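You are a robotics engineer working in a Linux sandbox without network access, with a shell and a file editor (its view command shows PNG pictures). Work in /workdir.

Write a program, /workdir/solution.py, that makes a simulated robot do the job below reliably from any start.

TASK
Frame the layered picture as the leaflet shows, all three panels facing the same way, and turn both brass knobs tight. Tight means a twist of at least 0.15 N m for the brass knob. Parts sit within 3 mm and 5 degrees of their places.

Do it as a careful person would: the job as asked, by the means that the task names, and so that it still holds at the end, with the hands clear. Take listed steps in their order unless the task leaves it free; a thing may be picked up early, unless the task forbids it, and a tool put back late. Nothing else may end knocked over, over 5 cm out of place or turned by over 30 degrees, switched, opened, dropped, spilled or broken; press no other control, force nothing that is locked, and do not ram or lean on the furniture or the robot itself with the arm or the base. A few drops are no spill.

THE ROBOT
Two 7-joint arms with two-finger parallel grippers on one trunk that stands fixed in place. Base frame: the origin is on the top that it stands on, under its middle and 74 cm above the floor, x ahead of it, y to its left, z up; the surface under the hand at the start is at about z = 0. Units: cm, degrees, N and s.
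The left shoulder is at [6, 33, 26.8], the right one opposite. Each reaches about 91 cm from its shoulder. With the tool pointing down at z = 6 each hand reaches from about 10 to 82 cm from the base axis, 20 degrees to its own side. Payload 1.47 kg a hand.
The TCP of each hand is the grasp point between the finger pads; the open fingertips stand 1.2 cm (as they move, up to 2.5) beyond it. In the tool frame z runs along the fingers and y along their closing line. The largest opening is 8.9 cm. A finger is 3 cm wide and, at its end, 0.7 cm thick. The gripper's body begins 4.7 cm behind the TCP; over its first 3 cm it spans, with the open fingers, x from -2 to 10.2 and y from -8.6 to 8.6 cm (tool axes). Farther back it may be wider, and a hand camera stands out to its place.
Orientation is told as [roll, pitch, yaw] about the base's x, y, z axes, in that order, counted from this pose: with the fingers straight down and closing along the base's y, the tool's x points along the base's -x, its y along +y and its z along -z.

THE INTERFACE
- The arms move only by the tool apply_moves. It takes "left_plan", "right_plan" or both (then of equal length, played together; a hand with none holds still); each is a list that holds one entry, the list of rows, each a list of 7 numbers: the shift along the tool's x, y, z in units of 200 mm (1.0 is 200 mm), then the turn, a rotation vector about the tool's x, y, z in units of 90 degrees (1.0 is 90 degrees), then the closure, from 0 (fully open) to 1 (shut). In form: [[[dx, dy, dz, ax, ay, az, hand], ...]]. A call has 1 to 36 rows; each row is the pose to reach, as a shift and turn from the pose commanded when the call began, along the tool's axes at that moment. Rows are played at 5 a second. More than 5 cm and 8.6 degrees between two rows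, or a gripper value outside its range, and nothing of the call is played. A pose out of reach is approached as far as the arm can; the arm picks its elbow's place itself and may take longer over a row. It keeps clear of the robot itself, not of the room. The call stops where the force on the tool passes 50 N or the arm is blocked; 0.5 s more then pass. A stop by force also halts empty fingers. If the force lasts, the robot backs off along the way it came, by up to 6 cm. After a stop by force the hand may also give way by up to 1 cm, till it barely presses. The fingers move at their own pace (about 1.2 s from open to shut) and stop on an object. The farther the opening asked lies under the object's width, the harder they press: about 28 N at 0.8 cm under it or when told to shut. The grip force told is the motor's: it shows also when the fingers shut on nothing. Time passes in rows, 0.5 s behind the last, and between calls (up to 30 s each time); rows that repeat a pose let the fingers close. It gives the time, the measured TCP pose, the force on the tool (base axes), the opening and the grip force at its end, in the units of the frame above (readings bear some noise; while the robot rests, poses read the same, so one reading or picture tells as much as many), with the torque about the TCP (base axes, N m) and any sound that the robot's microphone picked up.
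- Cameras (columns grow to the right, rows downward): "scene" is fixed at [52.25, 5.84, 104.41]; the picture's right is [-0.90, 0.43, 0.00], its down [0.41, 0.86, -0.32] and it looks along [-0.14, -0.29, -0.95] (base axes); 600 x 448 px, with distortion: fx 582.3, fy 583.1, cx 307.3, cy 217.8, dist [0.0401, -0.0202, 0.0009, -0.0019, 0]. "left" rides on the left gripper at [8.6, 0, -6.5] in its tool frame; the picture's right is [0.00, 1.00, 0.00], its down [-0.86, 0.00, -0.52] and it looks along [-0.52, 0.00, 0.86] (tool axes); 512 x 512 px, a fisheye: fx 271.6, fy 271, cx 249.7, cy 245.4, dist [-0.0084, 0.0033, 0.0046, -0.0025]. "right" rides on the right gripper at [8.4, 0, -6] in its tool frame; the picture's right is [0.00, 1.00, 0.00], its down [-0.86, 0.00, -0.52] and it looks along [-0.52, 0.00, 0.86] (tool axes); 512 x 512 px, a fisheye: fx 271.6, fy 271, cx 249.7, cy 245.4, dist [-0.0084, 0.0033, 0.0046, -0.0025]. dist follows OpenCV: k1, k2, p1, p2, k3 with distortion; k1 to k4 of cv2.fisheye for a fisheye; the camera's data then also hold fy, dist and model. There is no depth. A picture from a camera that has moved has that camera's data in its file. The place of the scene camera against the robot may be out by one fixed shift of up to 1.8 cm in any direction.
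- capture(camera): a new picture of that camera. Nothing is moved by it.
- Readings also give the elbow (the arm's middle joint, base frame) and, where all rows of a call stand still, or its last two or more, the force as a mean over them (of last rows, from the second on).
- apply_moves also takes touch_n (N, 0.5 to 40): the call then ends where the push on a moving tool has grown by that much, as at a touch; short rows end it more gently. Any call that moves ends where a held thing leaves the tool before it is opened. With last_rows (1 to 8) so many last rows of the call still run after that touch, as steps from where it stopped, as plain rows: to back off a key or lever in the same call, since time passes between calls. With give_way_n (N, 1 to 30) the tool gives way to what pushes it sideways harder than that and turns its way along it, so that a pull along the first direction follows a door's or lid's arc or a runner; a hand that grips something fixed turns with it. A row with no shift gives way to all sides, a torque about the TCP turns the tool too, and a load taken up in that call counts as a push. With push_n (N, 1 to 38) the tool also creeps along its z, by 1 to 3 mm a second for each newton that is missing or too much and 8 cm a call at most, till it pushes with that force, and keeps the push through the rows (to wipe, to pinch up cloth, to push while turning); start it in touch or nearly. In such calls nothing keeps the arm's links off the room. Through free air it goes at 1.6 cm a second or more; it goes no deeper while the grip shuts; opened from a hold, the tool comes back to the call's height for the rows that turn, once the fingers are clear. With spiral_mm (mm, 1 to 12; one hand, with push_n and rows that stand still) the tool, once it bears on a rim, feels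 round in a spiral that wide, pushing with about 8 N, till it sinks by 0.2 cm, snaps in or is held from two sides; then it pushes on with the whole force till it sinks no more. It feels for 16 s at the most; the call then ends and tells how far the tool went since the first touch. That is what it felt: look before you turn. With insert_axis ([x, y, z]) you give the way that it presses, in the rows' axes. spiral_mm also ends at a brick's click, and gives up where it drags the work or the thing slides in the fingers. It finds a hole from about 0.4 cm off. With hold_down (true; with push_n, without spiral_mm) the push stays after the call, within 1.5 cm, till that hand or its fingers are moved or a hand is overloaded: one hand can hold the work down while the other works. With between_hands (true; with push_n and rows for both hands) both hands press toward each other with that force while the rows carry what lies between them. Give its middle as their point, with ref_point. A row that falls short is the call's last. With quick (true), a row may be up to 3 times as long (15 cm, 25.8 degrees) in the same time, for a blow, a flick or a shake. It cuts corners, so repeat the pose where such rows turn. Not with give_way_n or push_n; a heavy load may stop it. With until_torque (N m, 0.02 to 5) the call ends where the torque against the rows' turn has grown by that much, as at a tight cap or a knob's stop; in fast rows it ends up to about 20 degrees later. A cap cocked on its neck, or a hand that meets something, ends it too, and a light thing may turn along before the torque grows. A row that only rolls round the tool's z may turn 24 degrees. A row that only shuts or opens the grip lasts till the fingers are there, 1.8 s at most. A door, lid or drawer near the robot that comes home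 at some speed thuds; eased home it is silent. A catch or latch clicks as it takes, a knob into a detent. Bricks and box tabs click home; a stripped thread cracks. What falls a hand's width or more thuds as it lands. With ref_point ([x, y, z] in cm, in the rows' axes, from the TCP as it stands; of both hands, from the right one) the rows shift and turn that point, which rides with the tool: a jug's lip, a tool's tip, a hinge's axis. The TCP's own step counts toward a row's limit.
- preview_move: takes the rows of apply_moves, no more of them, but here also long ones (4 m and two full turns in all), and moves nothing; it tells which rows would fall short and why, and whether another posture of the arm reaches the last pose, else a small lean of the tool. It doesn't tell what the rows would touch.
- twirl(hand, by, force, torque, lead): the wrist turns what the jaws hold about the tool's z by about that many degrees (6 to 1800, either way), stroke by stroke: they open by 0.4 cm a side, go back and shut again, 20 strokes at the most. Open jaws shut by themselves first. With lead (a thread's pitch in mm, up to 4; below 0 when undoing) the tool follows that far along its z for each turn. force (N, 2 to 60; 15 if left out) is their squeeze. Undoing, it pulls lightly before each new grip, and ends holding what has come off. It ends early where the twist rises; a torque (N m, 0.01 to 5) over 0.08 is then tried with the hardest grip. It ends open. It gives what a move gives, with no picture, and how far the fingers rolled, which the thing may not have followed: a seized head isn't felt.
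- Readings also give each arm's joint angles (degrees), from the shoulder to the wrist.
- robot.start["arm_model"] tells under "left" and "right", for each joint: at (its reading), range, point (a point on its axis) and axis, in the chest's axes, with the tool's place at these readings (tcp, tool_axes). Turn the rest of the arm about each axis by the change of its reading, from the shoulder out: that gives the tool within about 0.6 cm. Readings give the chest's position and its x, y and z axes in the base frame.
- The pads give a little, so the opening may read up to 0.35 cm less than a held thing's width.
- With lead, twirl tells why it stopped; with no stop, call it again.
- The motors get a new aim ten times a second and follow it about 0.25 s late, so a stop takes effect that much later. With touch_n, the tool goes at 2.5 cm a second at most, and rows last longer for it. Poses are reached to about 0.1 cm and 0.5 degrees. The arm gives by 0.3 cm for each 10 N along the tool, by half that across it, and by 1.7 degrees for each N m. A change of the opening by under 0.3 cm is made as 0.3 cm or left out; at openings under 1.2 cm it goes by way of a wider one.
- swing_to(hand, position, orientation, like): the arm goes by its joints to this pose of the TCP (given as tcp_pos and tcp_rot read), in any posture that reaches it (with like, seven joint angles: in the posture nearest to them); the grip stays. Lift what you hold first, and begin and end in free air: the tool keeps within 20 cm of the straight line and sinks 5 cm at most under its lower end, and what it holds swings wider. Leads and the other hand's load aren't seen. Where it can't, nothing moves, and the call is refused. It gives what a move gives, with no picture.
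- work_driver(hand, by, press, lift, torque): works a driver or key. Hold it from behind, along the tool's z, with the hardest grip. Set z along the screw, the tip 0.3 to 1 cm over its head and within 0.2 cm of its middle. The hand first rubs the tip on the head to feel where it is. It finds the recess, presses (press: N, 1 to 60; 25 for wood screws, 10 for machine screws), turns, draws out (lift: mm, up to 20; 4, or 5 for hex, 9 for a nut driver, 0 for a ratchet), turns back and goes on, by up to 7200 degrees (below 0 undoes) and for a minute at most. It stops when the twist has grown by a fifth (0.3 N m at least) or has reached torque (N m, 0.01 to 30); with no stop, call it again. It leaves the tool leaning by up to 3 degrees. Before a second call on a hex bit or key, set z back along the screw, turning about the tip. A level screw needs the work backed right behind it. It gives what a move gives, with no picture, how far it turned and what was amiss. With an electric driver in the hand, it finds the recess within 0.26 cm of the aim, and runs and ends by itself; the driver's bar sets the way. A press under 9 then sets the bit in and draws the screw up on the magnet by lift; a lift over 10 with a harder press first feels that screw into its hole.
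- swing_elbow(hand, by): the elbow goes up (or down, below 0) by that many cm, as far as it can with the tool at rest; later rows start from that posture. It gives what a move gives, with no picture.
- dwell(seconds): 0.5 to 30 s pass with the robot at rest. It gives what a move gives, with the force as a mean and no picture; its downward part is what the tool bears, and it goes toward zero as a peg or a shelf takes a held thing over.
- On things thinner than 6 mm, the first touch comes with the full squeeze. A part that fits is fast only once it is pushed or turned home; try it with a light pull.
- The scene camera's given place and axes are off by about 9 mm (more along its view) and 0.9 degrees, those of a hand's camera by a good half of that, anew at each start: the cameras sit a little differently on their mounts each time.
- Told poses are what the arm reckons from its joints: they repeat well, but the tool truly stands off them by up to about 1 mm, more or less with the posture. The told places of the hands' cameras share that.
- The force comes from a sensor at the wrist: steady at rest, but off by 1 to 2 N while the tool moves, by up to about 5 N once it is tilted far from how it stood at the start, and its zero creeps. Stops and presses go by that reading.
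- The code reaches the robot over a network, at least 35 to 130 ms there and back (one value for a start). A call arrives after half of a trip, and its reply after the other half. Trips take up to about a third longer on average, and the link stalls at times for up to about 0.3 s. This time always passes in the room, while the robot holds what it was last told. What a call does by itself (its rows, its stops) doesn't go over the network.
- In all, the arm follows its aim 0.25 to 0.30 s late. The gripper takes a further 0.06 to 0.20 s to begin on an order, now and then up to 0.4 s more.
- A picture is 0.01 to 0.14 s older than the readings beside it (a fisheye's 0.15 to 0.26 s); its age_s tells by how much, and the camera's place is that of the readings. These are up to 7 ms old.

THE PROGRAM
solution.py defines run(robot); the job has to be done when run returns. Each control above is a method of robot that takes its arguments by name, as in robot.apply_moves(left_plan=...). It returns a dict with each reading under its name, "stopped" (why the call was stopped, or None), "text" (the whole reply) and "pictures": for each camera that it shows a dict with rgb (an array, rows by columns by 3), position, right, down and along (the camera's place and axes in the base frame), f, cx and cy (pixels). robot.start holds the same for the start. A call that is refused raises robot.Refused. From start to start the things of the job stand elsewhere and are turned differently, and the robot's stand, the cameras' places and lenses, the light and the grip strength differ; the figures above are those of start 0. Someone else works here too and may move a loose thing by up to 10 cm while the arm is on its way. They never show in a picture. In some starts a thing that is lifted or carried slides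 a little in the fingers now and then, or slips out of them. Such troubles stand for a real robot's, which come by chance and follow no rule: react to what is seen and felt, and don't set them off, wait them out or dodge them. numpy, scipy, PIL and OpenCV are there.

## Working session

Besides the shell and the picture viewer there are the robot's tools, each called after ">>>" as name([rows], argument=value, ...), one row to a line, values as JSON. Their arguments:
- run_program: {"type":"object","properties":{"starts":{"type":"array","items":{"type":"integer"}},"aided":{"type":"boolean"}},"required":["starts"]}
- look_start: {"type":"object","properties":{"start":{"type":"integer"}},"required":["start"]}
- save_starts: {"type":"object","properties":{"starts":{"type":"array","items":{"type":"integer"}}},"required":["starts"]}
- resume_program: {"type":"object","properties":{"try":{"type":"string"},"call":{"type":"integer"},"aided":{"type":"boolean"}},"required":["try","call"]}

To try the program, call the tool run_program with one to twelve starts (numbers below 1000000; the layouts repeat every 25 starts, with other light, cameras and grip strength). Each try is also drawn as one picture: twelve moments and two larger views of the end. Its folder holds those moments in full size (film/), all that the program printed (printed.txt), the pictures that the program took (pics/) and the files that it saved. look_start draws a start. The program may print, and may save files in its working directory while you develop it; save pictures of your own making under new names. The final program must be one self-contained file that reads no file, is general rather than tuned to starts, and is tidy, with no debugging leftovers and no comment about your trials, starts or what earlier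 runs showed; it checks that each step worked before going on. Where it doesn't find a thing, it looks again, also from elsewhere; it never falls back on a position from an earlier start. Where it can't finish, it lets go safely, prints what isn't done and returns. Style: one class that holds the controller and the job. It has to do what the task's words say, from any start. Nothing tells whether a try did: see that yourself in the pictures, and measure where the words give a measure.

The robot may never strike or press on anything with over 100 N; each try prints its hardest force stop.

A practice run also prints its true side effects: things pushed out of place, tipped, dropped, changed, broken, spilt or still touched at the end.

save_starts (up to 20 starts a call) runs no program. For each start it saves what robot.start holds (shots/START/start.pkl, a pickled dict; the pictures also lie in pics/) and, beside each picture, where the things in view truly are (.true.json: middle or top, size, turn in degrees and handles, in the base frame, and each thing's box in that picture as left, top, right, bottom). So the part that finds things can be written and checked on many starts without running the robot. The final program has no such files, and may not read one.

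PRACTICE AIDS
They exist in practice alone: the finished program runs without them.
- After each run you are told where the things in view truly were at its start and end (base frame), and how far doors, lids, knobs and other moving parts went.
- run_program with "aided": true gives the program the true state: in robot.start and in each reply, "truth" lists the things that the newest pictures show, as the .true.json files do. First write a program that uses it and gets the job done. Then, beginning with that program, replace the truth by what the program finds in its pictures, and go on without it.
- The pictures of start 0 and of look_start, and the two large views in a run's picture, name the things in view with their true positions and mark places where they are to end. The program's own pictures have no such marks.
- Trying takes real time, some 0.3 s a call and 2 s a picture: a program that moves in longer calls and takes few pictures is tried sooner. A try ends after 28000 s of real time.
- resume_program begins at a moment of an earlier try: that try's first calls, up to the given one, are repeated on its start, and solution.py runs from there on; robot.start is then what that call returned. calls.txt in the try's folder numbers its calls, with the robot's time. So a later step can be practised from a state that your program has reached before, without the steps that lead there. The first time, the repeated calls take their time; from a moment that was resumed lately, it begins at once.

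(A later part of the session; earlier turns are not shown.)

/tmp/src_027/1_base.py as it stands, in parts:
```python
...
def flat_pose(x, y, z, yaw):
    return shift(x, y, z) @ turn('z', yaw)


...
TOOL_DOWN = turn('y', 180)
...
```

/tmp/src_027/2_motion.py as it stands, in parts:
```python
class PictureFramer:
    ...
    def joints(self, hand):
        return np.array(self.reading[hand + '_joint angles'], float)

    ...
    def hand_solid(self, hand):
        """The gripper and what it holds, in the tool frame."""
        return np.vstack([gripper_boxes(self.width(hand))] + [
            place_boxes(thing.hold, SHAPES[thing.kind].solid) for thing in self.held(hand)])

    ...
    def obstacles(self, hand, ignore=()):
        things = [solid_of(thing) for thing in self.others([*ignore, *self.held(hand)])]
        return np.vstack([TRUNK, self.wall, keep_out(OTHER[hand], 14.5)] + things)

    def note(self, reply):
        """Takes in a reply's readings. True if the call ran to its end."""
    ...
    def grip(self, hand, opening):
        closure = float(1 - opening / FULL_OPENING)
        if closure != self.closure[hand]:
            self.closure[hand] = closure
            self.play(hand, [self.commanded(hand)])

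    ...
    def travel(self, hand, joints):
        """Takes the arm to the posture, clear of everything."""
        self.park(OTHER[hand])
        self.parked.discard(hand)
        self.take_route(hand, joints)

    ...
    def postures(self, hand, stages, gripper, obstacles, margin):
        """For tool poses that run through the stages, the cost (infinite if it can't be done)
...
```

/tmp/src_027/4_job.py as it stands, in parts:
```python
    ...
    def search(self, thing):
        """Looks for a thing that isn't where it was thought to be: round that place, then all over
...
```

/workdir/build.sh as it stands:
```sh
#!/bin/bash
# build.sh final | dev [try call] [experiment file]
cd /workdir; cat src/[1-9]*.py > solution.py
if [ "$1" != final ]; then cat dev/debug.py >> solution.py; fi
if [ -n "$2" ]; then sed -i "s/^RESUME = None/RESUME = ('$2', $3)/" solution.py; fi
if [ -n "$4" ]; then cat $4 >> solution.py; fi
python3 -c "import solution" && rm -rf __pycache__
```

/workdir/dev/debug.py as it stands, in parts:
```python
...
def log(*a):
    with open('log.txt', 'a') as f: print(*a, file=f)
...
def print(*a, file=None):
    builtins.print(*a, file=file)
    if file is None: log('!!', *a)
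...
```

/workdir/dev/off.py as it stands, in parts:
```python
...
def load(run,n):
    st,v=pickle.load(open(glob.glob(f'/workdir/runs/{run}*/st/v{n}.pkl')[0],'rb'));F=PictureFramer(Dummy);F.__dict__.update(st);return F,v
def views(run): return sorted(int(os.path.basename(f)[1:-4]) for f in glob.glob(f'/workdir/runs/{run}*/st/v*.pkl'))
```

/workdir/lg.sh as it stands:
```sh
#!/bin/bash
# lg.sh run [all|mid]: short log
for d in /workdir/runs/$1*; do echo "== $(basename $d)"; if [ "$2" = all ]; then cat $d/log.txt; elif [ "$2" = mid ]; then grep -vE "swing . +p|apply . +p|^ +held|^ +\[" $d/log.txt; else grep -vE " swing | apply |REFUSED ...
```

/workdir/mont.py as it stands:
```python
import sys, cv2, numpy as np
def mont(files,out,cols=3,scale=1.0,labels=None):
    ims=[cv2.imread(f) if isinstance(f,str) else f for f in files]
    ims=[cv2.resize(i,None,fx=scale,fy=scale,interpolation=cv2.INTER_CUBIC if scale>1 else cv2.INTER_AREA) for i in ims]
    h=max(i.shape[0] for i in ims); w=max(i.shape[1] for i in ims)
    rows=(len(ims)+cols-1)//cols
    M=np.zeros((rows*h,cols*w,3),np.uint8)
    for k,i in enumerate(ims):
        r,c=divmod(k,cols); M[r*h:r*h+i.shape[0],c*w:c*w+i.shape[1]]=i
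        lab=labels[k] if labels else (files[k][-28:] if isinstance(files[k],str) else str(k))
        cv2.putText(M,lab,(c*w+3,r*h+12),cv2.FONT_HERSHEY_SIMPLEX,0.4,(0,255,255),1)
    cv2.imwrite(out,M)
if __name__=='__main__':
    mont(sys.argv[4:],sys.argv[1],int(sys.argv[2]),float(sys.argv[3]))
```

>>> run_program(starts=[323,400,402,403,404,405,407,408,410,413,414,415], aided=true)

```text
start 323: the program ran to its end; ended at 846 s after 381 calls; force stops 0; side effects: none; picture: runs/027_start323/film.png
truly, at the start (base frame, cm): picture plinth middle [42.9, -20.8, 1.4], turned -11.0 degrees; frame post middle [14.8, 0.7, 9.4], turned 138.0 degrees; frame post middle [28.1, -17.2, 3.2], turned -11.0 degrees; frame rail middle [21.7, 11.3, 1.6], turned 174.0 degrees; meadow panel middle [62.5, -41.7, 3.7], turned 109.0 degrees; hills panel middle [67.5, -40.0, 5.4], turned 109.0 degrees; sky panel middle [57.6, -43.4, 7.2], turned 109.0 degrees; brass knob middle [10.7, 3.3, 2.0], turned 159.0 degrees; brass knob middle [32.5, -0.3, 2.0], turned 162.0 degrees; leaflet middle [37.4, -56.6, 13.3], turned 138.0 degrees; panel rack middle [62.5, -41.7, 1.2], turned 109.0 degrees; moulding board middle [22.6, 3.0, 1.3], turned 138.0 degrees
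truly, at the end (base frame, cm): picture plinth middle [42.9, -20.8, 1.4], turned -11.0 degrees; frame post middle [52.2, -22.6, 9.6], turned -12.0 degrees; frame post middle [33.5, -18.9, 9.6], turned 168.0 degrees; frame rail middle [42.9, -20.8, 16.1], turned -11.0 degrees; meadow panel middle [42.6, -22.1, 5.5], turned -11.0 degrees; hills panel middle [42.9, -20.8, 7.2], turned -11.0 degrees; sky panel middle [43.2, -19.4, 9.0], turned -11.0 degrees; brass knob middle [52.4, -22.7, 18.1], turned 81.0 degrees; brass knob middle [33.3, -18.9, 18.1], turned -117.0 degrees; leaflet middle [37.4, -56.6, 13.3], turned 138.0 degrees
The picture is framed and both knobs are tight.
done 8 calls 381 pics 74 real 1688 cpu 57

start 400: the program ran to its end; ended at 1170 s after 1017 calls; force stops 0; side effects: none; picture: runs/027_start400/film.png
truly, at the start (base frame, cm): picture plinth middle [35.4, -14.7, 1.4], turned -124.0 degrees; frame post middle [15.5, 3.6, 9.4], turned 129.0 degrees; frame post middle [12.0, -13.9, 8.3], turned 135.0 degrees; frame rail middle [27.0, 7.3, 1.6], turned 125.0 degrees; meadow panel middle [59.0, -37.1, 3.7], turned 115.0 degrees; hills panel middle [63.8, -34.9, 5.4], turned 115.0 degrees; sky panel middle [54.3, -39.3, 7.2], turned 115.0 degrees; brass knob middle [14.0, 11.7, 2.0], turned 13.0 degrees; leaflet middle [36.6, -56.1, 13.3], turned 135.0 degrees; panel rack middle [59.0, -37.1, 1.2], turned 115.0 degrees; moulding board middle [23.6, 4.6, 1.3], turned 129.0 degrees
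truly, at the end (base frame, cm): picture plinth middle [35.4, -14.7, 1.4], turned -124.0 degrees; frame post middle [40.6, -6.8, 9.6], turned 56.0 degrees; frame post middle [30.1, -22.6, 9.6], turned -124.0 degrees; frame rail middle [27.0, 7.3, 1.6], turned 125.0 degrees; meadow panel middle [58.9, -36.4, 4.4], turned 115.0 degrees; hills panel middle [63.8, -34.9, 5.4], turned 115.0 degrees; sky panel middle [54.0, -39.5, 7.2], turned 115.0 degrees; brass knob middle [14.0, 11.7, 2.0], turned 13.0 degrees; brass knob middle [8.8, 8.5, 2.0], turned 171.0 degrees; leaflet middle [36.6, -56.1, 13.3], turned 135.0 degrees
Trying again: the post has slid in the fingers.
Trying again: the meadow slipped out of the fingers.
Trying again: the meadow was not found.
Trying again: the meadow was not found.
Trying again: the meadow could not be made out.
Trying again: the meadow could not be made out.
Trying again: the meadow could not be made out.
Trying again: the meadow could not be made out.
Trying again: the meadow could not be made out.
Trying again: the meadow could not be made out.
Trying again: the meadow could not be made out.
Trying again: the meadow could not be made out.
Trying again: the meadow could not be made out.
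Trying again: the meadow could not be made out.
Trying again: the meadow could not be made out.
Stopping: the meadow could not be brought to its place. Not in place yet: meadow, hills, sky, rail, knob, knob.
done 2 calls 1014 pics 302 real 2255 cpu 143

start 402: the program ran to its end; ended at 1061 s after 497 calls; force stops 0; side effects: none; picture: runs/027_start402/film.png
truly, at the start (base frame, cm): picture plinth middle [35.2, -38.6, 1.4], turned 8.0 degrees; frame post middle [46.0, -57.5, 1.5], turned -28.0 degrees; frame post middle [53.0, -53.6, 9.1], turned 16.0 degrees; frame rail middle [64.0, -77.2, 1.6], turned 158.0 degrees; meadow panel middle [17.0, -21.4, 3.7], turned -41.0 degrees; hills panel middle [13.7, -25.4, 5.4], turned -41.0 degrees; sky panel middle [20.4, -17.5, 7.2], turned -41.0 degrees; brass knob middle [55.4, -63.8, 2.0], turned -23.0 degrees; brass knob middle [68.6, -71.6, 2.0], turned 92.0 degrees; leaflet middle [44.7, -3.6, 13.3], turned -39.0 degrees; panel rack middle [17.0, -21.4, 1.2], turned -41.0 degrees; moulding board middle [58.5, -64.5, 1.3], turned -28.0 degrees
truly, at the end (base frame, cm): picture plinth middle [35.2, -38.6, 1.4], turned 8.0 degrees; frame post middle [25.8, -40.0, 9.6], turned -172.0 degrees; frame post middle [44.6, -37.2, 9.6], turned 8.0 degrees; frame rail middle [35.3, -38.6, 16.1], turned 8.0 degrees; meadow panel middle [35.4, -40.0, 5.5], turned 8.0 degrees; hills panel middle [35.3, -38.6, 7.2], turned 8.0 degrees; sky panel middle [35.1, -37.2, 9.0], turned 8.0 degrees; brass knob middle [44.8, -37.2, 18.1], turned 20.0 degrees; brass knob middle [25.6, -40.0, 18.1], turned 113.0 degrees; leaflet middle [44.7, -3.6, 13.3], turned -39.0 degrees
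Trying again: the meadow has slid in the fingers.
Trying again: no free way was found for the right arm.
Trying again: the knob was not grasped.
Trying again: the knob slipped out of the fingers.
The picture is framed and both knobs are tight.
done 8 calls 483 pics 94 real 2125 cpu 177

start 403: the program ran to its end; ended at 1188 s after 784 calls; force stops 0; side effects: none; picture: runs/027_start403/film.png
truly, at the start (base frame, cm): picture plinth middle [25.6, -35.8, 1.4], turned 66.0 degrees; frame post middle [59.0, -64.0, 1.7], turned 121.0 degrees; frame post middle [57.1, -44.3, 8.3], turned -67.0 degrees; frame rail middle [41.6, -58.8, 1.6], turned -59.0 degrees; meadow panel middle [13.1, -16.7, 3.7], turned -35.0 degrees; hills panel middle [10.1, -20.9, 5.4], turned -35.0 degrees; sky panel middle [16.1, -12.4, 7.2], turned -35.0 degrees; brass knob middle [49.1, -53.0, 2.0], turned 128.0 degrees; brass knob middle [44.5, -45.6, 2.0], turned 110.0 degrees; leaflet middle [36.1, -5.0, 13.3], turned -43.0 degrees; moulding board middle [48.0, -54.9, 1.3], turned -59.0 degrees
truly, at the end (base frame, cm): picture plinth middle [22.5, -32.8, 1.4], turned 81.0 degrees; frame post middle [21.0, -42.1, 9.6], turned -99.0 degrees; frame post middle [18.8, -11.3, 2.2], turned 54.0 degrees; frame rail middle [41.6, -58.8, 1.6], turned -59.0 degrees; meadow panel middle [30.3, -29.7, 0.2], turned 82.0 degrees; hills panel middle [19.4, -31.3, 3.0], turned 77.0 degrees; sky panel middle [7.2, -19.7, 7.2], turned 145.0 degrees; brass knob middle [49.1, -53.0, 2.0], turned 128.0 degrees; brass knob middle [44.5, -45.6, 2.0], turned 110.0 degrees; leaflet middle [36.1, -5.0, 13.3], turned -43.0 degrees
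Trying again: the sky has slid in the fingers.
Trying again: the plinth could not be made out.
Trying again: the sky has slid in the fingers.
Trying again: the plinth could not be made out.
Trying again: the sky has slid in the fingers.
Trying again: the plinth could not be made out.
Trying again: the sky has slid in the fingers.
Trying again: the rack could not be made out.
Trying again: the rack has been moved.
Trying again: the rack could not be made out.
Trying again: the sky has slid in the fingers.
Trying again: the rack could not be made out.
Stopping: the sky could not be brought to its place. Not in place yet: sky, rail, knob, knob.
done 4 calls 779 pics 182 real 2446 cpu 114

start 404: the program ran to its end; ended at 954 s after 422 calls; force stops 0; side effects: pressed on the robot itself with the arm or base; picture: runs/027_start404/film.png
truly, at the start (base frame, cm): picture plinth middle [39.4, -35.4, 1.4], turned 165.0 degrees; frame post middle [67.8, -69.1, 1.8], turned 116.0 degrees; frame post middle [51.2, -52.3, 1.8], turned -45.0 degrees; frame rail middle [46.0, -71.0, 1.5], turned 128.0 degrees; meadow panel middle [17.0, -21.5, 3.7], turned -43.0 degrees; hills panel middle [13.5, -25.3, 5.4], turned -43.0 degrees; sky panel middle [20.6, -17.7, 7.2], turned -43.0 degrees; brass knob middle [45.8, -58.8, 2.0], turned 124.0 degrees; brass knob middle [55.5, -60.1, 2.0], turned -46.0 degrees; leaflet middle [44.3, -6.7, 13.3], turned -44.0 degrees; moulding board middle [56.5, -64.7, 1.3], turned -45.0 degrees; panel rack middle [17.0, -21.5, 1.2], turned -43.0 degrees
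truly, at the end (base frame, cm): picture plinth middle [39.4, -35.4, 1.4], turned 165.0 degrees; frame post middle [30.2, -33.0, 9.6], turned 164.0 degrees; frame post middle [48.6, -37.8, 9.6], turned -15.0 degrees; frame rail middle [39.5, -35.5, 16.1], turned 166.0 degrees; hills panel middle [39.4, -35.4, 7.2], turned 165.0 degrees; sky panel middle [39.1, -36.7, 9.0], turned 165.0 degrees; brass knob middle [30.0, -32.9, 18.1], turned -68.0 degrees; brass knob middle [48.8, -37.9, 18.1], turned 177.0 degrees; leaflet middle [44.3, -6.7, 13.3], turned -44.0 degrees
The picture is framed and both knobs are tight.
done 8 calls 416 pics 79 real 1951 cpu 105

start 405: the program ran to its end; ended at 975 s after 426 calls; force stops 0; side effects: none; picture: runs/027_start405/film.png
truly, at the start (base frame, cm): picture plinth middle [34.1, -39.9, 1.4], turned -147.0 degrees; frame post middle [61.2, -73.3, 1.8], turned 153.0 degrees; frame post middle [63.7, -53.1, 8.3], turned -55.0 degrees; frame rail middle [44.4, -68.6, 1.6], turned -29.0 degrees; meadow panel middle [18.3, -22.3, 3.7], turned -53.0 degrees; hills panel middle [14.1, -25.4, 5.4], turned -53.0 degrees; sky panel middle [22.5, -19.1, 7.2], turned -53.0 degrees; brass knob middle [71.8, -67.3, 2.0], turned -174.0 degrees; brass knob middle [56.0, -63.1, 2.0], turned 77.0 degrees; leaflet middle [47.1, -7.8, 13.3], turned -38.0 degrees; panel rack middle [18.3, -22.3, 1.2], turned -53.0 degrees
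truly, at the end (base frame, cm): picture plinth middle [34.1, -39.9, 1.4], turned -147.0 degrees; frame post middle [26.2, -45.1, 9.6], turned -148.0 degrees; frame post middle [42.0, -34.7, 9.6], turned 32.0 degrees; frame rail middle [34.1, -39.9, 16.1], turned 33.0 degrees; meadow panel middle [34.9, -41.1, 5.5], turned 33.0 degrees; hills panel middle [34.1, -39.9, 7.2], turned 33.0 degrees; sky panel middle [33.4, -38.7, 9.0], turned 33.0 degrees; brass knob middle [26.0, -45.1, 18.1], turned -32.0 degrees; brass knob middle [42.2, -34.6, 18.1], turned -128.0 degrees
The picture is framed and both knobs are tight.
done 8 calls 424 pics 75 real 1939 cpu 98

start 407: the program ran to its end; ended at 860 s after 382 calls; force stops 0; side effects: none; picture: runs/027_start407/film.png
truly, at the start (base frame, cm): picture plinth middle [39.8, -24.7, 1.4], turned 10.0 degrees; frame post middle [16.6, 16.2, 1.8], turned 82.0 degrees; frame post middle [8.9, -9.0, 8.3], turned 165.0 degrees; frame rail middle [32.7, 4.9, 1.6], turned 122.0 degrees; meadow panel middle [63.3, -43.2, 3.7], turned 104.0 degrees; hills panel middle [68.4, -42.0, 5.4], turned 104.0 degrees; sky panel middle [58.3, -44.5, 7.2], turned 104.0 degrees; brass knob middle [24.3, -1.5, 2.0], turned 76.0 degrees; brass knob middle [25.6, 5.4, 2.0], turned 27.0 degrees; leaflet middle [35.6, -57.6, 13.3], turned 135.0 degrees; panel rack middle [63.3, -43.2, 1.2], turned 104.0 degrees; moulding board middle [22.9, 5.4, 1.3], turned 122.0 degrees
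truly, at the end (base frame, cm): picture plinth middle [39.8, -24.7, 1.4], turned 10.0 degrees; frame post middle [49.1, -23.0, 9.6], turned 10.0 degrees; frame post middle [30.5, -26.4, 9.6], turned -170.0 degrees; frame rail middle [39.9, -24.8, 16.1], turned -169.0 degrees; meadow panel middle [40.0, -26.1, 5.5], turned 11.0 degrees; hills panel middle [39.8, -24.7, 7.2], turned 11.0 degrees; sky panel middle [39.6, -23.3, 9.0], turned 11.0 degrees; brass knob middle [30.3, -26.4, 18.1], turned -5.0 degrees; brass knob middle [49.3, -22.9, 18.1], turned 159.0 degrees; leaflet middle [35.6, -57.6, 13.3], turned 135.0 degrees
The picture is framed and both knobs are tight.
done 8 calls 382 pics 74 real 1650 cpu 56

start 408: the program ran to its end; ended at 883 s after 393 calls; force stops 0; side effects: none; picture: runs/027_start408/film.png
truly, at the start (base frame, cm): picture plinth middle [37.7, -38.6, 1.4], turned -6.0 degrees; frame post middle [64.9, -72.2, 1.8], turned 126.0 degrees; frame post middle [60.6, -51.1, 8.3], turned 59.0 degrees; frame rail middle [55.2, -79.3, 1.6], turned 153.0 degrees; meadow panel middle [17.6, -22.0, 3.7], turned -53.0 degrees; hills panel middle [13.5, -25.1, 5.4], turned -53.0 degrees; sky panel middle [21.8, -18.9, 7.2], turned -53.0 degrees; brass knob middle [55.8, -67.8, 2.0], turned -82.0 degrees; brass knob middle [49.0, -55.4, 2.0], turned -131.0 degrees; leaflet middle [45.5, -7.9, 13.3], turned -35.0 degrees; panel rack middle [17.6, -22.0, 1.2], turned -53.0 degrees; moulding board middle [54.8, -64.4, 1.3], turned -53.0 degrees
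truly, at the end (base frame, cm): picture plinth middle [37.7, -38.6, 1.4], turned -6.0 degrees; frame post middle [28.3, -37.5, 9.6], turned 173.0 degrees; frame post middle [47.2, -39.6, 9.6], turned -7.0 degrees; frame rail middle [37.8, -38.6, 16.1], turned 174.0 degrees; meadow panel middle [37.6, -39.9, 5.5], turned -6.0 degrees; hills panel middle [37.7, -38.5, 7.2], turned -6.0 degrees; sky panel middle [37.9, -37.2, 9.0], turned -6.0 degrees; brass knob middle [47.4, -39.6, 18.1], turned -178.0 degrees; brass knob middle [28.1, -37.5, 18.1], turned 56.0 degrees; leaflet middle [45.5, -7.9, 13.3], turned -35.0 degrees
Trying again: the knob was not grasped.
The picture is framed and both knobs are tight.
done 8 calls 391 pics 79 real 1702 cpu 66

start 410: the program ran to its end; ended at 176 s after 146 calls; force stops 0; side effects: none; picture: runs/027_start410/film.png
truly, at the start (base frame, cm): picture plinth middle [33.6, -41.5, 1.4], turned 28.0 degrees; frame post middle [64.8, -73.5, 9.1], turned 4.0 degrees; frame post middle [61.2, -51.2, 1.5], turned -144.0 degrees; frame rail middle [48.8, -69.8, 1.6], turned -60.0 degrees; meadow panel middle [20.6, -24.7, 3.7], turned -50.0 degrees; hills panel middle [16.6, -28.0, 5.4], turned -50.0 degrees; sky panel middle [24.6, -21.4, 7.2], turned -50.0 degrees; brass knob middle [60.8, -76.1, 2.0], turned -75.0 degrees; brass knob middle [54.8, -61.1, 2.0], turned -145.0 degrees; leaflet middle [40.6, -8.1, 13.3], turned -48.0 degrees; panel rack middle [20.6, -24.7, 1.2], turned -50.0 degrees
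truly, at the end (base frame, cm): picture plinth middle [33.6, -41.5, 1.4], turned 28.0 degrees; frame post middle [64.8, -73.5, 9.1], turned 4.0 degrees; frame post middle [63.0, -52.8, 1.0], turned -80.0 degrees; frame rail middle [48.8, -69.8, 1.6], turned -60.0 degrees; meadow panel middle [20.6, -24.7, 3.7], turned -50.0 degrees; hills panel middle [16.6, -28.0, 5.4], turned -50.0 degrees; sky panel middle [24.6, -21.4, 7.2], turned -50.0 degrees; brass knob middle [60.8, -76.1, 2.0], turned -75.0 degrees; brass knob middle [54.8, -61.1, 2.0], turned -145.0 degrees; leaflet middle [40.6, -8.1, 13.3], turned -48.0 degrees
Trying again: the right arm was stopped: stopped in row 2 (right hand): the held thing left the tool; the commanded pose is now the measured one.
Trying again: the post slipped out of the fingers.
Trying again: no way was found to take hold of the post.
Trying again: no way was found to take hold of the post.
Trying again: no way was found to take hold of the post.
Trying again: no way was found to take hold of the post.
Trying again: no way was found to take hold of the post.
Trying again: no way was found to take hold of the post.
Trying again: no way was found to take hold of the post.
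Trying again: no way was found to take hold of the post.
Trying again: no way was found to take hold of the post.
Trying again: no way was found to take hold of the post.
Trying again: no way was found to take hold of the post.
Trying again: no way was found to take hold of the post.
Stopping: the post could not be brought to its place. Not in place yet: post, post, meadow, hills, sky, rail, knob, knob.
done 0 calls 146 pics 44 real 336 cpu 31

start 413: the program ran to its end; ended at 1097 s after 494 calls; force stops 0; side effects: none; picture: runs/027_start413/film.png
truly, at the start (base frame, cm): picture plinth middle [38.0, -24.6, 1.4], turned -36.0 degrees; frame post middle [19.3, 5.6, 1.8], turned -178.0 degrees; frame post middle [10.4, -15.5, 1.0], turned 48.0 degrees; frame rail middle [34.2, 1.7, 1.6], turned -44.0 degrees; meadow panel middle [59.8, -41.4, 3.7], turned 143.0 degrees; hills panel middle [63.0, -37.2, 5.4], turned 143.0 degrees; sky panel middle [56.7, -45.5, 7.2], turned 143.0 degrees; brass knob middle [22.7, 16.1, 2.0], turned -56.0 degrees; brass knob middle [29.0, -6.0, 1.6], turned 53.0 degrees; leaflet middle [32.1, -58.5, 13.3], turned 138.0 degrees; panel rack middle [59.8, -41.4, 1.2], turned 143.0 degrees; moulding board middle [19.9, 4.2, 1.3], turned 136.0 degrees
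truly, at the end (base frame, cm): picture plinth middle [38.0, -24.6, 1.4], turned -36.0 degrees; frame post middle [30.3, -19.1, 9.6], turned 144.0 degrees; frame post middle [45.8, -30.1, 9.6], turned -36.0 degrees; frame rail middle [38.1, -24.7, 16.1], turned -35.0 degrees; meadow panel middle [38.9, -23.5, 5.5], turned 145.0 degrees; hills panel middle [38.1, -24.6, 7.2], turned 145.0 degrees; sky panel middle [37.3, -25.8, 9.0], turned 145.0 degrees; brass knob middle [30.1, -19.0, 18.1], turned -146.0 degrees; brass knob middle [46.0, -30.2, 18.1], turned 86.0 degrees; leaflet middle [32.1, -58.5, 13.3], turned 138.0 degrees
Trying again: the hills stuck on its way in.
Trying again: the knob slipped out of the fingers.
Trying again: the knob slipped out of the fingers.
The picture is framed and both knobs are tight.
done 8 calls 493 pics 98 real 2082 cpu 139

start 414: the program ran to its end; ended at 882 s after 389 calls; force stops 0; side effects: none; picture: runs/027_start414/film.png
truly, at the start (base frame, cm): picture plinth middle [41.6, -40.4, 1.4], turned 147.0 degrees; frame post middle [66.5, -63.9, 3.6], turned 140.0 degrees; frame post middle [66.6, -50.9, 8.3], turned -116.0 degrees; frame rail middle [49.0, -71.8, 1.6], turned 126.0 degrees; meadow panel middle [17.5, -22.3, 3.7], turned -52.0 degrees; hills panel middle [13.4, -25.5, 5.4], turned -52.0 degrees; sky panel middle [21.6, -19.1, 7.2], turned -52.0 degrees; brass knob middle [58.5, -68.4, 2.0], turned -31.0 degrees; brass knob middle [52.5, -61.4, 2.0], turned 162.0 degrees; leaflet middle [40.8, -5.9, 13.3], turned -48.0 degrees; moulding board middle [58.8, -67.2, 1.3], turned -38.0 degrees; panel rack middle [17.5, -22.3, 1.2], turned -52.0 degrees
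truly, at the end (base frame, cm): picture plinth middle [41.6, -40.4, 1.4], turned 147.0 degrees; frame post middle [49.6, -45.4, 9.6], turned -33.0 degrees; frame post middle [33.6, -35.3, 9.6], turned 147.0 degrees; frame rail middle [41.7, -40.3, 16.1], turned 148.0 degrees; meadow panel middle [42.4, -39.2, 5.5], turned 148.0 degrees; hills panel middle [41.6, -40.3, 7.2], turned 148.0 degrees; sky panel middle [40.8, -41.5, 9.0], turned 148.0 degrees; brass knob middle [49.8, -45.5, 18.1], turned -169.0 degrees; brass knob middle [33.5, -35.1, 18.1], turned -141.0 degrees; leaflet middle [40.8, -5.9, 13.3], turned -48.0 degrees
The picture is framed and both knobs are tight.
done 8 calls 387 pics 74 real 1755 cpu 68

start 415: the program ran to its end; ended at 1002 s after 452 calls; force stops 0; side effects: none; picture: runs/027_start415/film.png
truly, at the start (base frame, cm): picture plinth middle [34.7, -41.8, 1.4], turned 119.0 degrees; frame post middle [44.8, -61.2, 1.8], turned -64.0 degrees; frame post middle [58.0, -47.4, 8.3], turned 50.0 degrees; frame rail middle [55.2, -74.9, 1.6], turned -137.0 degrees; meadow panel middle [16.4, -21.5, 3.7], turned -54.0 degrees; hills panel middle [12.2, -24.5, 5.4], turned -54.0 degrees; sky panel middle [20.6, -18.4, 7.2], turned -54.0 degrees; brass knob middle [53.4, -49.5, 1.6], turned -18.0 degrees; brass knob middle [48.8, -56.6, 2.0], turned -103.0 degrees; leaflet middle [40.7, -8.4, 13.3], turned -59.0 degrees; panel rack middle [16.4, -21.5, 1.2], turned -54.0 degrees
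truly, at the end (base frame, cm): picture plinth middle [34.7, -41.8, 1.4], turned 119.0 degrees; frame post middle [30.0, -33.5, 9.6], turned 118.0 degrees; frame post middle [39.3, -50.1, 9.6], turned -61.0 degrees; frame rail middle [34.7, -41.9, 16.1], turned 119.0 degrees; meadow panel middle [33.5, -42.5, 5.5], turned -61.0 degrees; hills panel middle [34.7, -41.8, 7.2], turned -61.0 degrees; sky panel middle [35.9, -41.1, 9.0], turned -61.0 degrees; brass knob middle [39.4, -50.3, 18.1], turned 141.0 degrees; brass knob middle [29.9, -33.3, 18.1], turned -131.0 degrees; leaflet middle [40.7, -8.4, 13.3], turned -59.0 degrees
Trying again: the sky has slid in the fingers.
The picture is framed and both knobs are tight.
done 8 calls 442 pics 84 real 1954 cpu 101
```

```bash
cd /workdir && ./lg.sh 027_start403 all | sed -n '/INSTALL sky/,$p' | head -64 | cut -c1-170; ls runs/027_start403 runs/027_start403/film
```

```text
#208 INSTALL sky t330
 #209 t332 apply r p[30.75 -42.55 23.71] F[-.4 -.4 1.1] w1.27 
 #210 t333 swing r p[25.27 -18.62 26.2] F[-.2 -.4 .3] w1.27 
 #213 t336 swing r p[9.06 -10.25 21.64] F[.1 -.8 .9] w1.27 
 #215 examine sky m0.79 lead61.0 [16.28 -12.09 7.19] err[-.02 .01 -.01] tilt 3.2/3
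 #215 pick sky right cost1.1 lean30 [26. -43. 6. 161. 32. 79. 54.] grasp [1.48 0 11.97] [-.5 0 -.87]
 #216 t344 swing r p[17.31 -13.16 19.07] F[.2 .5 .7] w1.27 
 #218 ref rack m0.61 seen98 [-.1 .03 0 .01 0 0] err[.03 -.02 0] tilt .0/0
 #219 t346 apply r p[17.59 -12.94 19.06] F[-.1 -.1 1.] w1.27 
 #220 t349 apply r {'touch_n': 5} p[17.34 -13.24 12.97] F[.1 0 .6] w1.27 
 #221 t350 apply r p[17.33 -13.25 12.96] F[-.1 -.1 .6] w0.4 
 #222 t352 apply r {'touch_n': 15} p[17.33 -13.28 15.09] F[.5 -.4 .5] w0.4 
 held err[.05 -.04 .02] tilt .1/0
 #223 t353 apply r p[17.34 -13.29 19.08] F[.3 -.5 -.2] w0.4 
 held err[-.03 -.06 .01] tilt .1/0
 #223 put sky final=True cost0.8 lean30 [26. -42. -1. 138. -20 107. -42.]
 #224 t356 swing r p[25.03 -33.82 41.93] F[-.1 -1.1 .1] w0.4 
 held err[.03 -.02 .06] tilt .2/0
 #225 t357 apply r p[25.04 -33.8 31.89] F[-.3 -1.5 .1] w0.4 
 held err[-.03 -.03 .02] tilt .2/0
 held err[-.04 -.01 .06] tilt .1/0
 #227 ref sky m0.54 seen63 [.01 .01 0 .12 .02 -.55] err[-.04 0 .06] tilt .1/0
 #227 ref plinth m0.62 seen117 [0 .05 0 0 0 -.07] err[.07 .12 -.02] tilt .0/0
 #228 t360 apply r p[25. -33.83 27.89] F[-.1 -1.6 .2] w0.4 
 held err[.02 .06 .02] tilt .1/0
 held err[.03 -.03 .04] tilt .1/0
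 #230 ref plinth m0.63 seen134 [-.02 -.06 0 0 0 .05] err[.12 .08 -.02] tilt .0/0
 #231 t362 apply r p[25. -33.82 27.91] F[0 -1.5 .2] w0.4 
 held err[.02 -.03 .04] tilt .1/0
 #232 t363 apply r p[25.39 -33.1 28.24] F[0 -1.7 .7] w0.4 
 held err[.02 .04 .02] tilt 4.9/5
 #233 t371 apply r {'touch_n': 2.5} p[24.97 -33.81 26.22] F[-.2 -1.2 .6] w0.4 
 held err[.02 .05 .05] tilt .3/0
 #234 t378 apply r {'touch_n': 5} p[24.96 -33.85 15.57] F[-.4 -.9 .1] w0.4 
 held err[0 0 .01] tilt .3/0
 #235 t379 apply r {'touch_n': 5} p[24.97 -33.87 15.28] F[-.5 -1.1 .2] w0.4 
 held err[.01 -.02 .02] tilt .3/0
 #236 t381 apply r {'touch_n': 4} p[24.98 -33.82 14.77] F[-.7 -1.6 1.4] w0.4 STOP row 6: touch
 held err[.03 .04 0] tilt .3/0
 #237 t382 apply r p[24.98 -33.82 14.77] F[-.3 -1.6 .9] w1.27 
 #238 t384 apply r p[25.04 -33.93 31.97] F[-.1 -1.6 .9] w1.27 
 #239 t385 swing r p[26.13 -32.96 24.68] F[-.2 -.3 .9] w1.27 
 #242 t388 swing r p[26.04 -43.31 23.46] F[-.3 -.1 .8] w1.27 
 #244 examine sky m0.60 lead0.0 [24.36 -35.13 8.92] err[-.04 .07 -.08] tilt 1.1/0
 #244 pick sky right cost0.8 lean30 [32. -34. -5. 151. -20 88. -33.] grasp [1.48 0 11.97] [-.5 0 -.87]
 #245 t392 swing r p[26.35 -31.15 20.63] F[.3 -1.3 .7] w1.27 
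 #247 ref plinth m0.63 seen232 [.03 .11 .01 .02 -.01 .03] err[.06 .05 -.02] tilt .1/0
 #248 t394 apply r p[26.28 -31.09 20.65] F[.3 -1.1 .6] w1.27 
 #249 t398 apply r {'touch_n': 5} p[24.96 -33.8 14.71] F[-.3 -1.1 .9] w1.27 
 #250 t399 apply r p[24.98 -33.8 14.71] F[1.5 -1.3 .9] w0.4 
 #251 t400 apply r {'touch_n': 15} p[24.97 -33.84 15.38] F[1. -1.3 -.2] w0.4 
 held err[-.04 .1 -.01] tilt 1.2/0
 #252 t401 apply r p[26.11 -31.23 20.45] F[-1.3 -5.8 -.6] w0.4 
 held err[.05 .48 -.12] tilt 1.5/5
 #252 put sky final=True cost0.8 lean30 [27. -42. -1. 138. -20 107. -42.]
 #253 t402 swing r p[21.94 -29.35 24.62] F[3.9 -3.5 -4.] w1.05 
 held err[-.8 1.12 .07] tilt 17.6/12
 #254 t403 swing r p[25.08 -33.89 31.99] F[-.3 -1.6 .3] w0.4 
 held err[.21 .71 .01] tilt .6/10
 held err[.22 .71 -.02] tilt .5/10
 #256 ref sky False m0.11 seen62 [-.01 -.02 0 -.05 0 .05] err[.24 .69 -.02] tilt .4/10
!! Trying again: the sky has slid in the fingers.
 #256 level_out
 #257 t406 swing r p[29.38 -35.83 31.99] F[-.6 -.8 .3] w0.4 
runs/027_start403:
calls.txt
film
film.png
log.txt
pics
printed.txt
solution.py
st

runs/027_start403/film:
00_0s.png
01_33s.png
02_91s.png
03_129s.png
04_182s.png
05_274s.png
06_424s.png
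07_592s.png
08_739s.png
09_865s.png
10_1065s.png
11_1188s.png
```

```bash
cd /workdir && python3 - <<'EOF'
import re,numpy as np
L=open('runs/027_start404/log.txt').read().split('\n');last=0
for i,l in enumerate(L):
    m=re.search(r'#(\d+) t(\d+) (\w+) (\w) .*F\[(.*?)\]',l)
    if m:
        f=np.array(m[5].split(),float);dt=int(m[2])-last;last=int(m[2])
        if np.linalg.norm(f)>3.5 or 'UNLIKE' in l or ('=' in l.split('] w')[-1]) or ('STOP' in l and 'touch' not in l.split('STOP')[1]): print(re.sub(' +',' ',l)[:260])
    elif re.search('REFUSED|pick|INSTALL|put ',l): print(re.sub(' +',' ',l)[:170])
EOF
cat runs/027_start404/printed.txt; head -5 runs/027_start404/calls.txt
```

```text
#29 INSTALL post t34
 #48 pick post right cost2.1 lean15 [-33. 53. -0. 61. 15. 57. 120.] grasp [ 2.14 -0. 9.98] [-0.97 0. 0.26]
 #57 put post final=False cost2.1 lean15 [ 6. 34. -6. 94. -15. 54. -81.]
 #57 swing_to REFUSED it found no way there; nothing moved [ 6. 30. -6. 91. -14. 60. -82.] [ 66. -37. 14.]
 #76 pick post right cost2.1 lean30 [ -31. 47. 20. 78. 14. 69. -111.] grasp [ 2.27 -0. 9.69] [-0.87 0. -0.5 ]
 #85 put post final=True cost0.8 lean60 [-19. 15. 12. 116. 5. 109. 8.]
#108 INSTALL post t162
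 #114 pick post right cost1.3 lean42 [ -45. 20. -4. 120. 50. 61. -148.] grasp [ 2.21 -0. 10.51] [-0.71 0. -0.71]
 #123 put post final=True cost1.9 lean45 [-28. -23. 9. 156. -99. -6. -82.]
 #126 swing_to REFUSED it found no way there; nothing moved [-28. -23. 9. 156. -99. -6. -82.] [ 47. -37. 19.]
 #127 swing_to REFUSED it found no way there; nothing moved [-28. -23. 9. 156. -99. -6. -82.] [ 47. -37. 19.]
#153 INSTALL meadow t226
 #160 pick meadow right cost5.7 lean12 [ -1. -26. 10. 161. -158. -48. -145.] grasp [ 2.5 -0. 5.85] [-0.17 0. -0.98]
 #172 put meadow final=True cost2.5 lean10 [ 13. -42. -10. 149. -11. 63. -156.]
 #173 swing_to REFUSED it found no way there; nothing moved [ 5. -37. 3. 148. -87. -4. -146.] [ 49. -18. 40.]
 #174 swing_to REFUSED it found no way there; nothing moved [ 5. -37. 3. 148. -87. -4. -146.] [ 49. -18. 40.]
 #176 swing_to REFUSED it found no way there; nothing moved [ 13. -42. -10. 149. -11. 63. -156.] [ 37. -33. 26.]
#197 INSTALL hills t298
 #204 pick hills right cost5.4 lean21 [121. -69. -31. 167. -30. 101. -25.] grasp [-3.5 0. 9.45] [ 0.34 0. -0.94]
 #213 put hills final=True cost1.8 lean20 [-30. -5. 22. 109. 4. 95. 6.]
#234 INSTALL sky t377
 #240 pick sky right cost1.0 lean10 [ 60. -54. -1. 164. -11. 73. -74.] grasp [-1. 0. 12.14] [ 0.17 0. -0.98]
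 #248 put sky final=True cost0.4 lean10 [ 3. -18. -9. 118. -1. 90. 9.]
#269 INSTALL rail t437
 #275 pick rail right cost0.6 lean10 [-44. 25. -4. 106. 16. 51. -7.] grasp [-0. 0. 1.83] [ 0. 0. -1.]
 #284 put rail final=True cost0.2 lean0 [-11. -28. 6. 139. 3. 69. 8.]
#303 INSTALL knob t482
 #310 pick knob right cost1.8 lean0 [-26. 25. -4. 105. 2. 50. -64.] grasp [0.8 0. 1.6] [ 0. 0. -1.]
 #319 put knob final=False cost1.9 lean0 [ -3. 27. 0. 104. -0. 49. 88.]
 #336 pick knob right cost0.7 lean0 [ -2. 27. -2. 103. 1. 50. 24.] grasp [-0. 0. 1.6] [ 0. 0. -1.]
 #344 put knob final=True cost0.8 lean0 [ -9. -8. 2. 122. 0. 67. 8.]
 #360 t645 twirl r {'by': 1800, 'force': 20, 'torque': 0.25, 'lead': 1.0} p[ 48.75 -37.82 19.91] F[0.2 0.3 0.1] w3.8 fingers rolled=1040.0 strokes=7
 #363 t714 twirl r {'by': 1800, 'force': 20, 'torque': 0.25, 'lead': 1.0} p[ 48.85 -37.91 19.59] F[0.2 0.4 0.1] w3.8 fingers rolled=1040.0 strokes=7
 #366 t734 twirl r {'by': 1800, 'force': 20, 'torque': 0.25, 'lead': 1.0} p[ 48.79 -37.81 19.77] F[0.2 0.3 0. ] w3.83 STOP the twist at the wrist rose to the torque asked for fingers rolled=83.0 strokes=3
#374 INSTALL knob t742
 #380 pick knob right cost0.5 lean0 [-33. 11. 0. 126. -0. 44. -96.] grasp [-0. 0. 1.6] [ 0. 0. -1.]
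 #388 put knob final=True cost0.9 lean0 [ -1. -49. 1. 152. 1. 78. 104.]
 #400 t810 twirl r {'by': 1800, 'force': 20, 'torque': 0.25, 'lead': 1.0} p[ 30.02 -32.78 20.28] F[ 3. -1.4 -4.8] w2.48 STOP the arm was blocked (upper arm on the robot's body) the right upper arm leant on something, up to 322 N= hardest press of base, trunk o
 #401 t811 apply r p[ 30.02 -32.8 20.25] F[-0.1 0. 0.5] w3.92 hardest press of base, trunk or arm so far=322 N stops so far=1
 #402 t815 apply r p[ 30.02 -33.02 20.47] F[-0.2 -0.1 0.5] w3.92 hardest press of base, trunk or arm so far=322 N stops so far=1
 #403 t877 twirl r {'by': 1800, 'force': 20, 'torque': 0.25, 'lead': 1.0} p[ 30.05 -32.92 20.1 ] F[ 0. -0.2 0.3] w3.92 hardest press of base, trunk or arm so far=322 N stops so far=1 fingers rolled=980.0 strokes=6
 #404 t878 apply r p[ 30.05 -32.92 20.1 ] F[ 0.1 -0.3 0.2] w3.92 hardest press of base, trunk or arm so far=322 N stops so far=1
 #405 t881 apply r p[ 30.04 -32.94 20.1 ] F[ 0. -0.2 0.3] w3.92 hardest press of base, trunk or arm so far=322 N stops so far=1
 #406 t943 twirl r {'by': 1800, 'force': 20, 'torque': 0.25, 'lead': 1.0} p[ 30.06 -32.85 19.89] F[-0.1 -0.4 0.1] w3.83 STOP the twist at the wrist rose to the torque asked for hardest press of base, trunk or arm so far=322 N stops so far=1 fingers rolled=754.
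 #407 t944 apply r p[ 30.07 -32.85 19.89] F[-0.1 -0.3 0.1] w3.83 hardest press of base, trunk or arm so far=322 N stops so far=1
 #408 t944 apply r p[ 29.98 -32.91 25.88] F[ 0.3 -0.3 0.1] w3.83 hardest press of base, trunk or arm so far=322 N stops so far=1
 #409 t946 swing r p[ 30.18 -33.54 25.78] F[ 0.1 -0.2 0.2] w3.83 hardest press of base, trunk or arm so far=322 N stops so far=1
 #412 t949 swing r p[ 34.38 -27.47 24.25] F[-0.2 -0.5 0.2] w3.83 hardest press of base, trunk or arm so far=322 N stops so far=1
 #415 t952 swing r p[ 26.87 -53.59 32.22] F[ 0.1 -0.5 0.3] w3.83 hardest press of base, trunk or arm so far=322 N stops so far=1
 #416 t954 swing r p[ 1.07 -60.56 39.97] F[ 0.1 -0.6 0.1] w3.83 hardest press of base, trunk or arm so far=322 N stops so far=1
The picture is framed and both knobs are tight.
done 8 calls 416 pics 79 real 1951 cpu 105
1 1.6 s apply_moves
2 2.8 s apply_moves
3 5.6 s swing_to
4 6.6 s dwell
5 6.7 s capture
```

```bash
cd /workdir && grep -A2 "#400 t810" runs/027_start404/log.txt | cut -c1-1200; for d in runs/024* runs/027*; do grep -E "put knob final=True| twirl " $d/log.txt | sed -E 's/ +/ /g; s/.*put knob final=True cost[0-9.]+ lean[0-9]+/\n/; s/.*twirl.*\] w[0-9.]+//; s/STOP the twist at the wrist rose to the torque asked for/T/; s/fingers rolled=//; s/strokes=/\//; s/hardest.*far=1//' | tr -d '\n' | sed 's/\[/\n[/g' | cut -c1-150; done; echo; cat > dev/t9.py <<'EOF'
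exec(open('/workdir/dev/off.py').read())
for n in views('027_start404')[-8:]:
    F,v=load('027_start404',n);print(n,F.joints('right'),F.reading['right_elbow'],F.reading['right_tcp_rot'])
EOF
python3 dev/t9.py
```

```text
   #400 t810 twirl r {'by': 1800, 'force': 20, 'torque': 0.25, 'lead': 1.0} p[ 30.02 -32.78  20.28] F[ 3.  -1.4 -4.8] w2.48  STOP the arm was blocked (upper arm on the robot's body) the right upper arm leant on something, up to 322 N= hardest press of base, trunk or arm so far=322 N stops so far=1 fingers rolled=433.0 strokes=4
       ['the right upper arm leant on something, up to 322 N', 'hardest press of base, trunk or arm so far: 322 N', 'stops so far: 1', "stopped: the arm was blocked (upper arm on the robot's body); the commanded pose is now the measured one", 'fingers rolled: 433.0', 'strokes: 4'] [0.05, -0.04, 0.04]
   #401 t811 apply r  p[ 30.02 -32.8   20.25] F[-0.1  0.   0.5] w3.92   hardest press of base, trunk or arm so far=322 N stops so far=1
 
[ 2. -25. -0. 137. -0. 68. 96.] 1010.0 /7 1010.0 /7 T 183.0 /4 
[ 31. -12. -2. 125. -0. 67. -56.] 1110.0 /7 T 1080.0 /8
 
[-12. -44. 25. 146. 17. 76. -48.] 1070.0 /7 T 1080.0 /8 
[43. 19. 5. 88. -2. 73. 8.] 1070.0 /7 1090.0 /7 T 10.0 /2
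 
[-35. -40. 0. 147. 0. 73. -0.] 1120.0 /7 T 1066.0 /8 
[ 2. -27. -2. 138. -1. 69. -144.] 1210.0 /7 T 976.0 /7
 
[ 24. -42. 0. 148. 0. 74. 32.] 1070.0 /7 1070.0 /7 T 52.0 /2 
[ -23. -51. 1. 152. 1. 79. -104.] 
[-25. -51. 2. 152. 2. 78. -16.] 1140.0 /7 T 1058.0 /8
 
[ 24. 1. -10. 111. 0. 68. 96.] 960.0 /6 960.0 /6 T 265.0 /4 
[-12. -41. 25. 145. 17. 75. -96.] 1080.0 /7 T 1123.0 /8
 
[ -9. -22. 3. 134. 1. 68. -56.] 1160.0 /7 T 1007.0 /8 
[ 24. -28. 3. 139. 1. 69. -24.] 1120.0 /7 T 1064.0 /8
 
[ 61. 17. 5. 91. -2. 72. 120.] 1210.0 /7 T 973.0 /7 
[ 9. -15. -4. 128. -1. 67. -48.] 1110.0 /7 T 1079.0 /8
 
[ 10. 0. 3. 112. -0. 67. -96.] 1150.0 /7 T 1022.0 /8 
[ -2. -37. 24. 142. 15. 73. 144.] 940.0 /6 940.0 /6 T 298.0 /4
 
[ -4. -16. -2. 129. -1. 67. 16.] 1040.0 /7 1040.0 /7 T 123.0 /3 
[-19. -57. -0. 155. -0. 82. 32.] 1050.0 /7 1050.0 /7 T 84.0 /3
 
[ -9. -8. 2. 122. 0. 67. 8.] 1040.0 /7 1040.0 /7 T 83.0 /3 
[ -1. -49. 1. 152. 1. 78. 104.] STOP the arm was blocked (upper arm on the robot's body) the right upper arm leant on something, up to 322 N=  433.0 /
 
[ -4. -22. 1. 134. 1. 68. 144.] 920.0 /6 920.0 /6 T 351.0 /4 
[-34. -51. 1. 152. 1. 78. 24.] 1100.0 /7 T 1077.0 /8
 
[ -2. -6. 15. 119. 2. 67. 31.] 1020.0 /7 1020.0 /7 T 123.0 /4 
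[-14. -51. 22. 150. 17. 79. 16.] 1040.0 /7 1060.0 /7 T 107.0 /3
 
[ -3. -10. -6. 124. -1. 67. 88.] 970.0 /6 970.0 /6 T 252.0 /4 
[-12. -53. 0. 153. 0. 79. -96.] 1140.0 /7 T 1032.0 /8
 
[ 7. -14. -3. 127. -1. 67. 40.] 1020.0 /7 1020.0 /7 T 152.0 /4 
[ -3. -45. 26. 146. 18. 77. 136.] 950.0 /6 950.0 /6 T 288.0 /4
 
[ -4. -41. -0. 147. -0. 74. -32.] 1160.0 /7 T 1005.0 /8 
[-32. -4. 15. 116. 1. 67. 135.] 910.0 /6 910.0 /6 T 330.0 /4
 
[-24. -19. -3. 132. -1. 67. 64.] 1000.0 /7 1000.0 /7 T 199.0 /4 
[ -0. -49. -0. 152. -0. 78. 120.] 970.0 /6 970.0 /6 T 253.0 /4

374 [-20.7  -8.7   2.7 127.6  20.2  49.2 120.1] [6.8, -33.01, 56.6] [0.0, -20.0, 30.2]
377 [-32.3  14.2   1.5 123.1  -0.4  42.7 119.4] [16.4, -39.41, 53.91] [0.0, -0.1, 30.0]
380 [-16.2  24.5  -6.4 108.    3.7  47.6  95.6] [22.1, -38.29, 51.31] [-0.1, 0.0, 59.9]
383 [-36.3  10.8   3.4 125.7  -0.8  43.6 -95.3] [14.71, -38.99, 54.59] [0.0, 0.1, -117.0]
392 [ -2.6 -49.2   1.9 151.6   1.7  77.5 102.7] [-12.69, -32.01, 49.9] [0.0, -0.3, 75.5]
395 [ -2.8 -48.8   2.6 158.1   1.9  70.6 102.8] [-12.5, -31.8, 50.1] [-0.1, 0.2, 75.5]
411 [-19.4 -55.5  -0.2 156.6  20.   76.2  96. ] [-13.99, -25.99, 47.7] [0.1, -19.9, 60.0]
414 [ 11.4 -37.   -0.3 147.   -0.2  70.2  71.2] [-7.2, -35.69, 53.39] [0.2, 0.0, 120.1]
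```

```bash
cd /workdir && cat > dev/e7.py <<'EOF'
def experiment(F):
    h='right'
    for p,q7 in (((38,-48,24),104),((38,-48,24),-60),((24,-49,21),104)):
        tools=np.array([flat_pose(*p,a)@TOOL_DOWN for a in range(0,360,10)])
        c,P=F.postures(h,[tools],F.hand_solid(h),F.obstacles(h),1)
        k=np.argmin(c+abs(P[:,6]-q7)/20);F.travel(h,P[k]);F.grip(h,3.9)
        log('RESULT start',F.joints(h),F.reading['right_elbow'],F.reading['right_tcp_rot'])
        for by in (30,60,100,160,160,320):
            try: F.note(F.robot.twirl(hand=h,by=by,force=20,torque=.25,lead=1.0))
            except F.robot.Refused as e: log('RESULT',e);break
            log('RESULT',by,F.joints(h),F.reading['right_elbow'],F.reading['right_tcp_rot'],F.reading['fingers rolled'],F.reading['strokes'],F.reading['time_s'],F.reading['stopped'])
        F.closure[h]=None;F.grip(h,3.9)
EOF
./build.sh dev 027_start404 29 dev/e7.py
```

```text
(no output)
```

>>> resume_program(try="027_start404", call=29, aided=false)

```text
start 404: the program ran to its end; ended at 93 s after 26 calls; force stops 0; side effects: none; picture: runs/028_start404/film.png
truly, at the start (base frame, cm): picture plinth middle [39.4, -35.4, 1.4], turned 165.0 degrees; frame post middle [67.8, -69.1, 1.8], turned 116.0 degrees; frame post middle [51.2, -52.3, 1.8], turned -45.0 degrees; frame rail middle [46.0, -71.0, 1.5], turned 128.0 degrees; meadow panel middle [17.0, -21.5, 3.7], turned -43.0 degrees; hills panel middle [13.5, -25.3, 5.4], turned -43.0 degrees; sky panel middle [20.6, -17.7, 7.2], turned -43.0 degrees; brass knob middle [45.8, -58.8, 2.0], turned 124.0 degrees; brass knob middle [55.5, -60.1, 2.0], turned -46.0 degrees; leaflet middle [44.3, -6.7, 13.3], turned -44.0 degrees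; moulding board middle [56.5, -64.7, 1.3], turned -45.0 degrees; panel rack middle [17.0, -21.5, 1.2], turned -43.0 degrees
truly, at the end (base frame, cm): picture plinth middle [39.4, -35.4, 1.4], turned 165.0 degrees; frame post middle [67.8, -69.1, 1.8], turned 116.0 degrees; frame post middle [51.2, -52.3, 1.8], turned -45.0 degrees; frame rail middle [46.0, -71.0, 1.5], turned 128.0 degrees; meadow panel middle [17.0, -21.5, 3.7], turned -43.0 degrees; hills panel middle [13.5, -25.3, 5.4], turned -43.0 degrees; sky panel middle [20.6, -17.7, 7.2], turned -43.0 degrees; brass knob middle [45.8, -58.8, 2.0], turned 124.0 degrees; brass knob middle [55.5, -60.1, 2.0], turned -46.0 degrees; panel rack middle [17.0, -21.5, 1.2], turned -43.0 degrees; moulding board middle [56.5, -64.7, 1.3], turned -45.0 degrees; leaflet middle [44.3, -6.7, 13.3], turned -44.0 degrees
```

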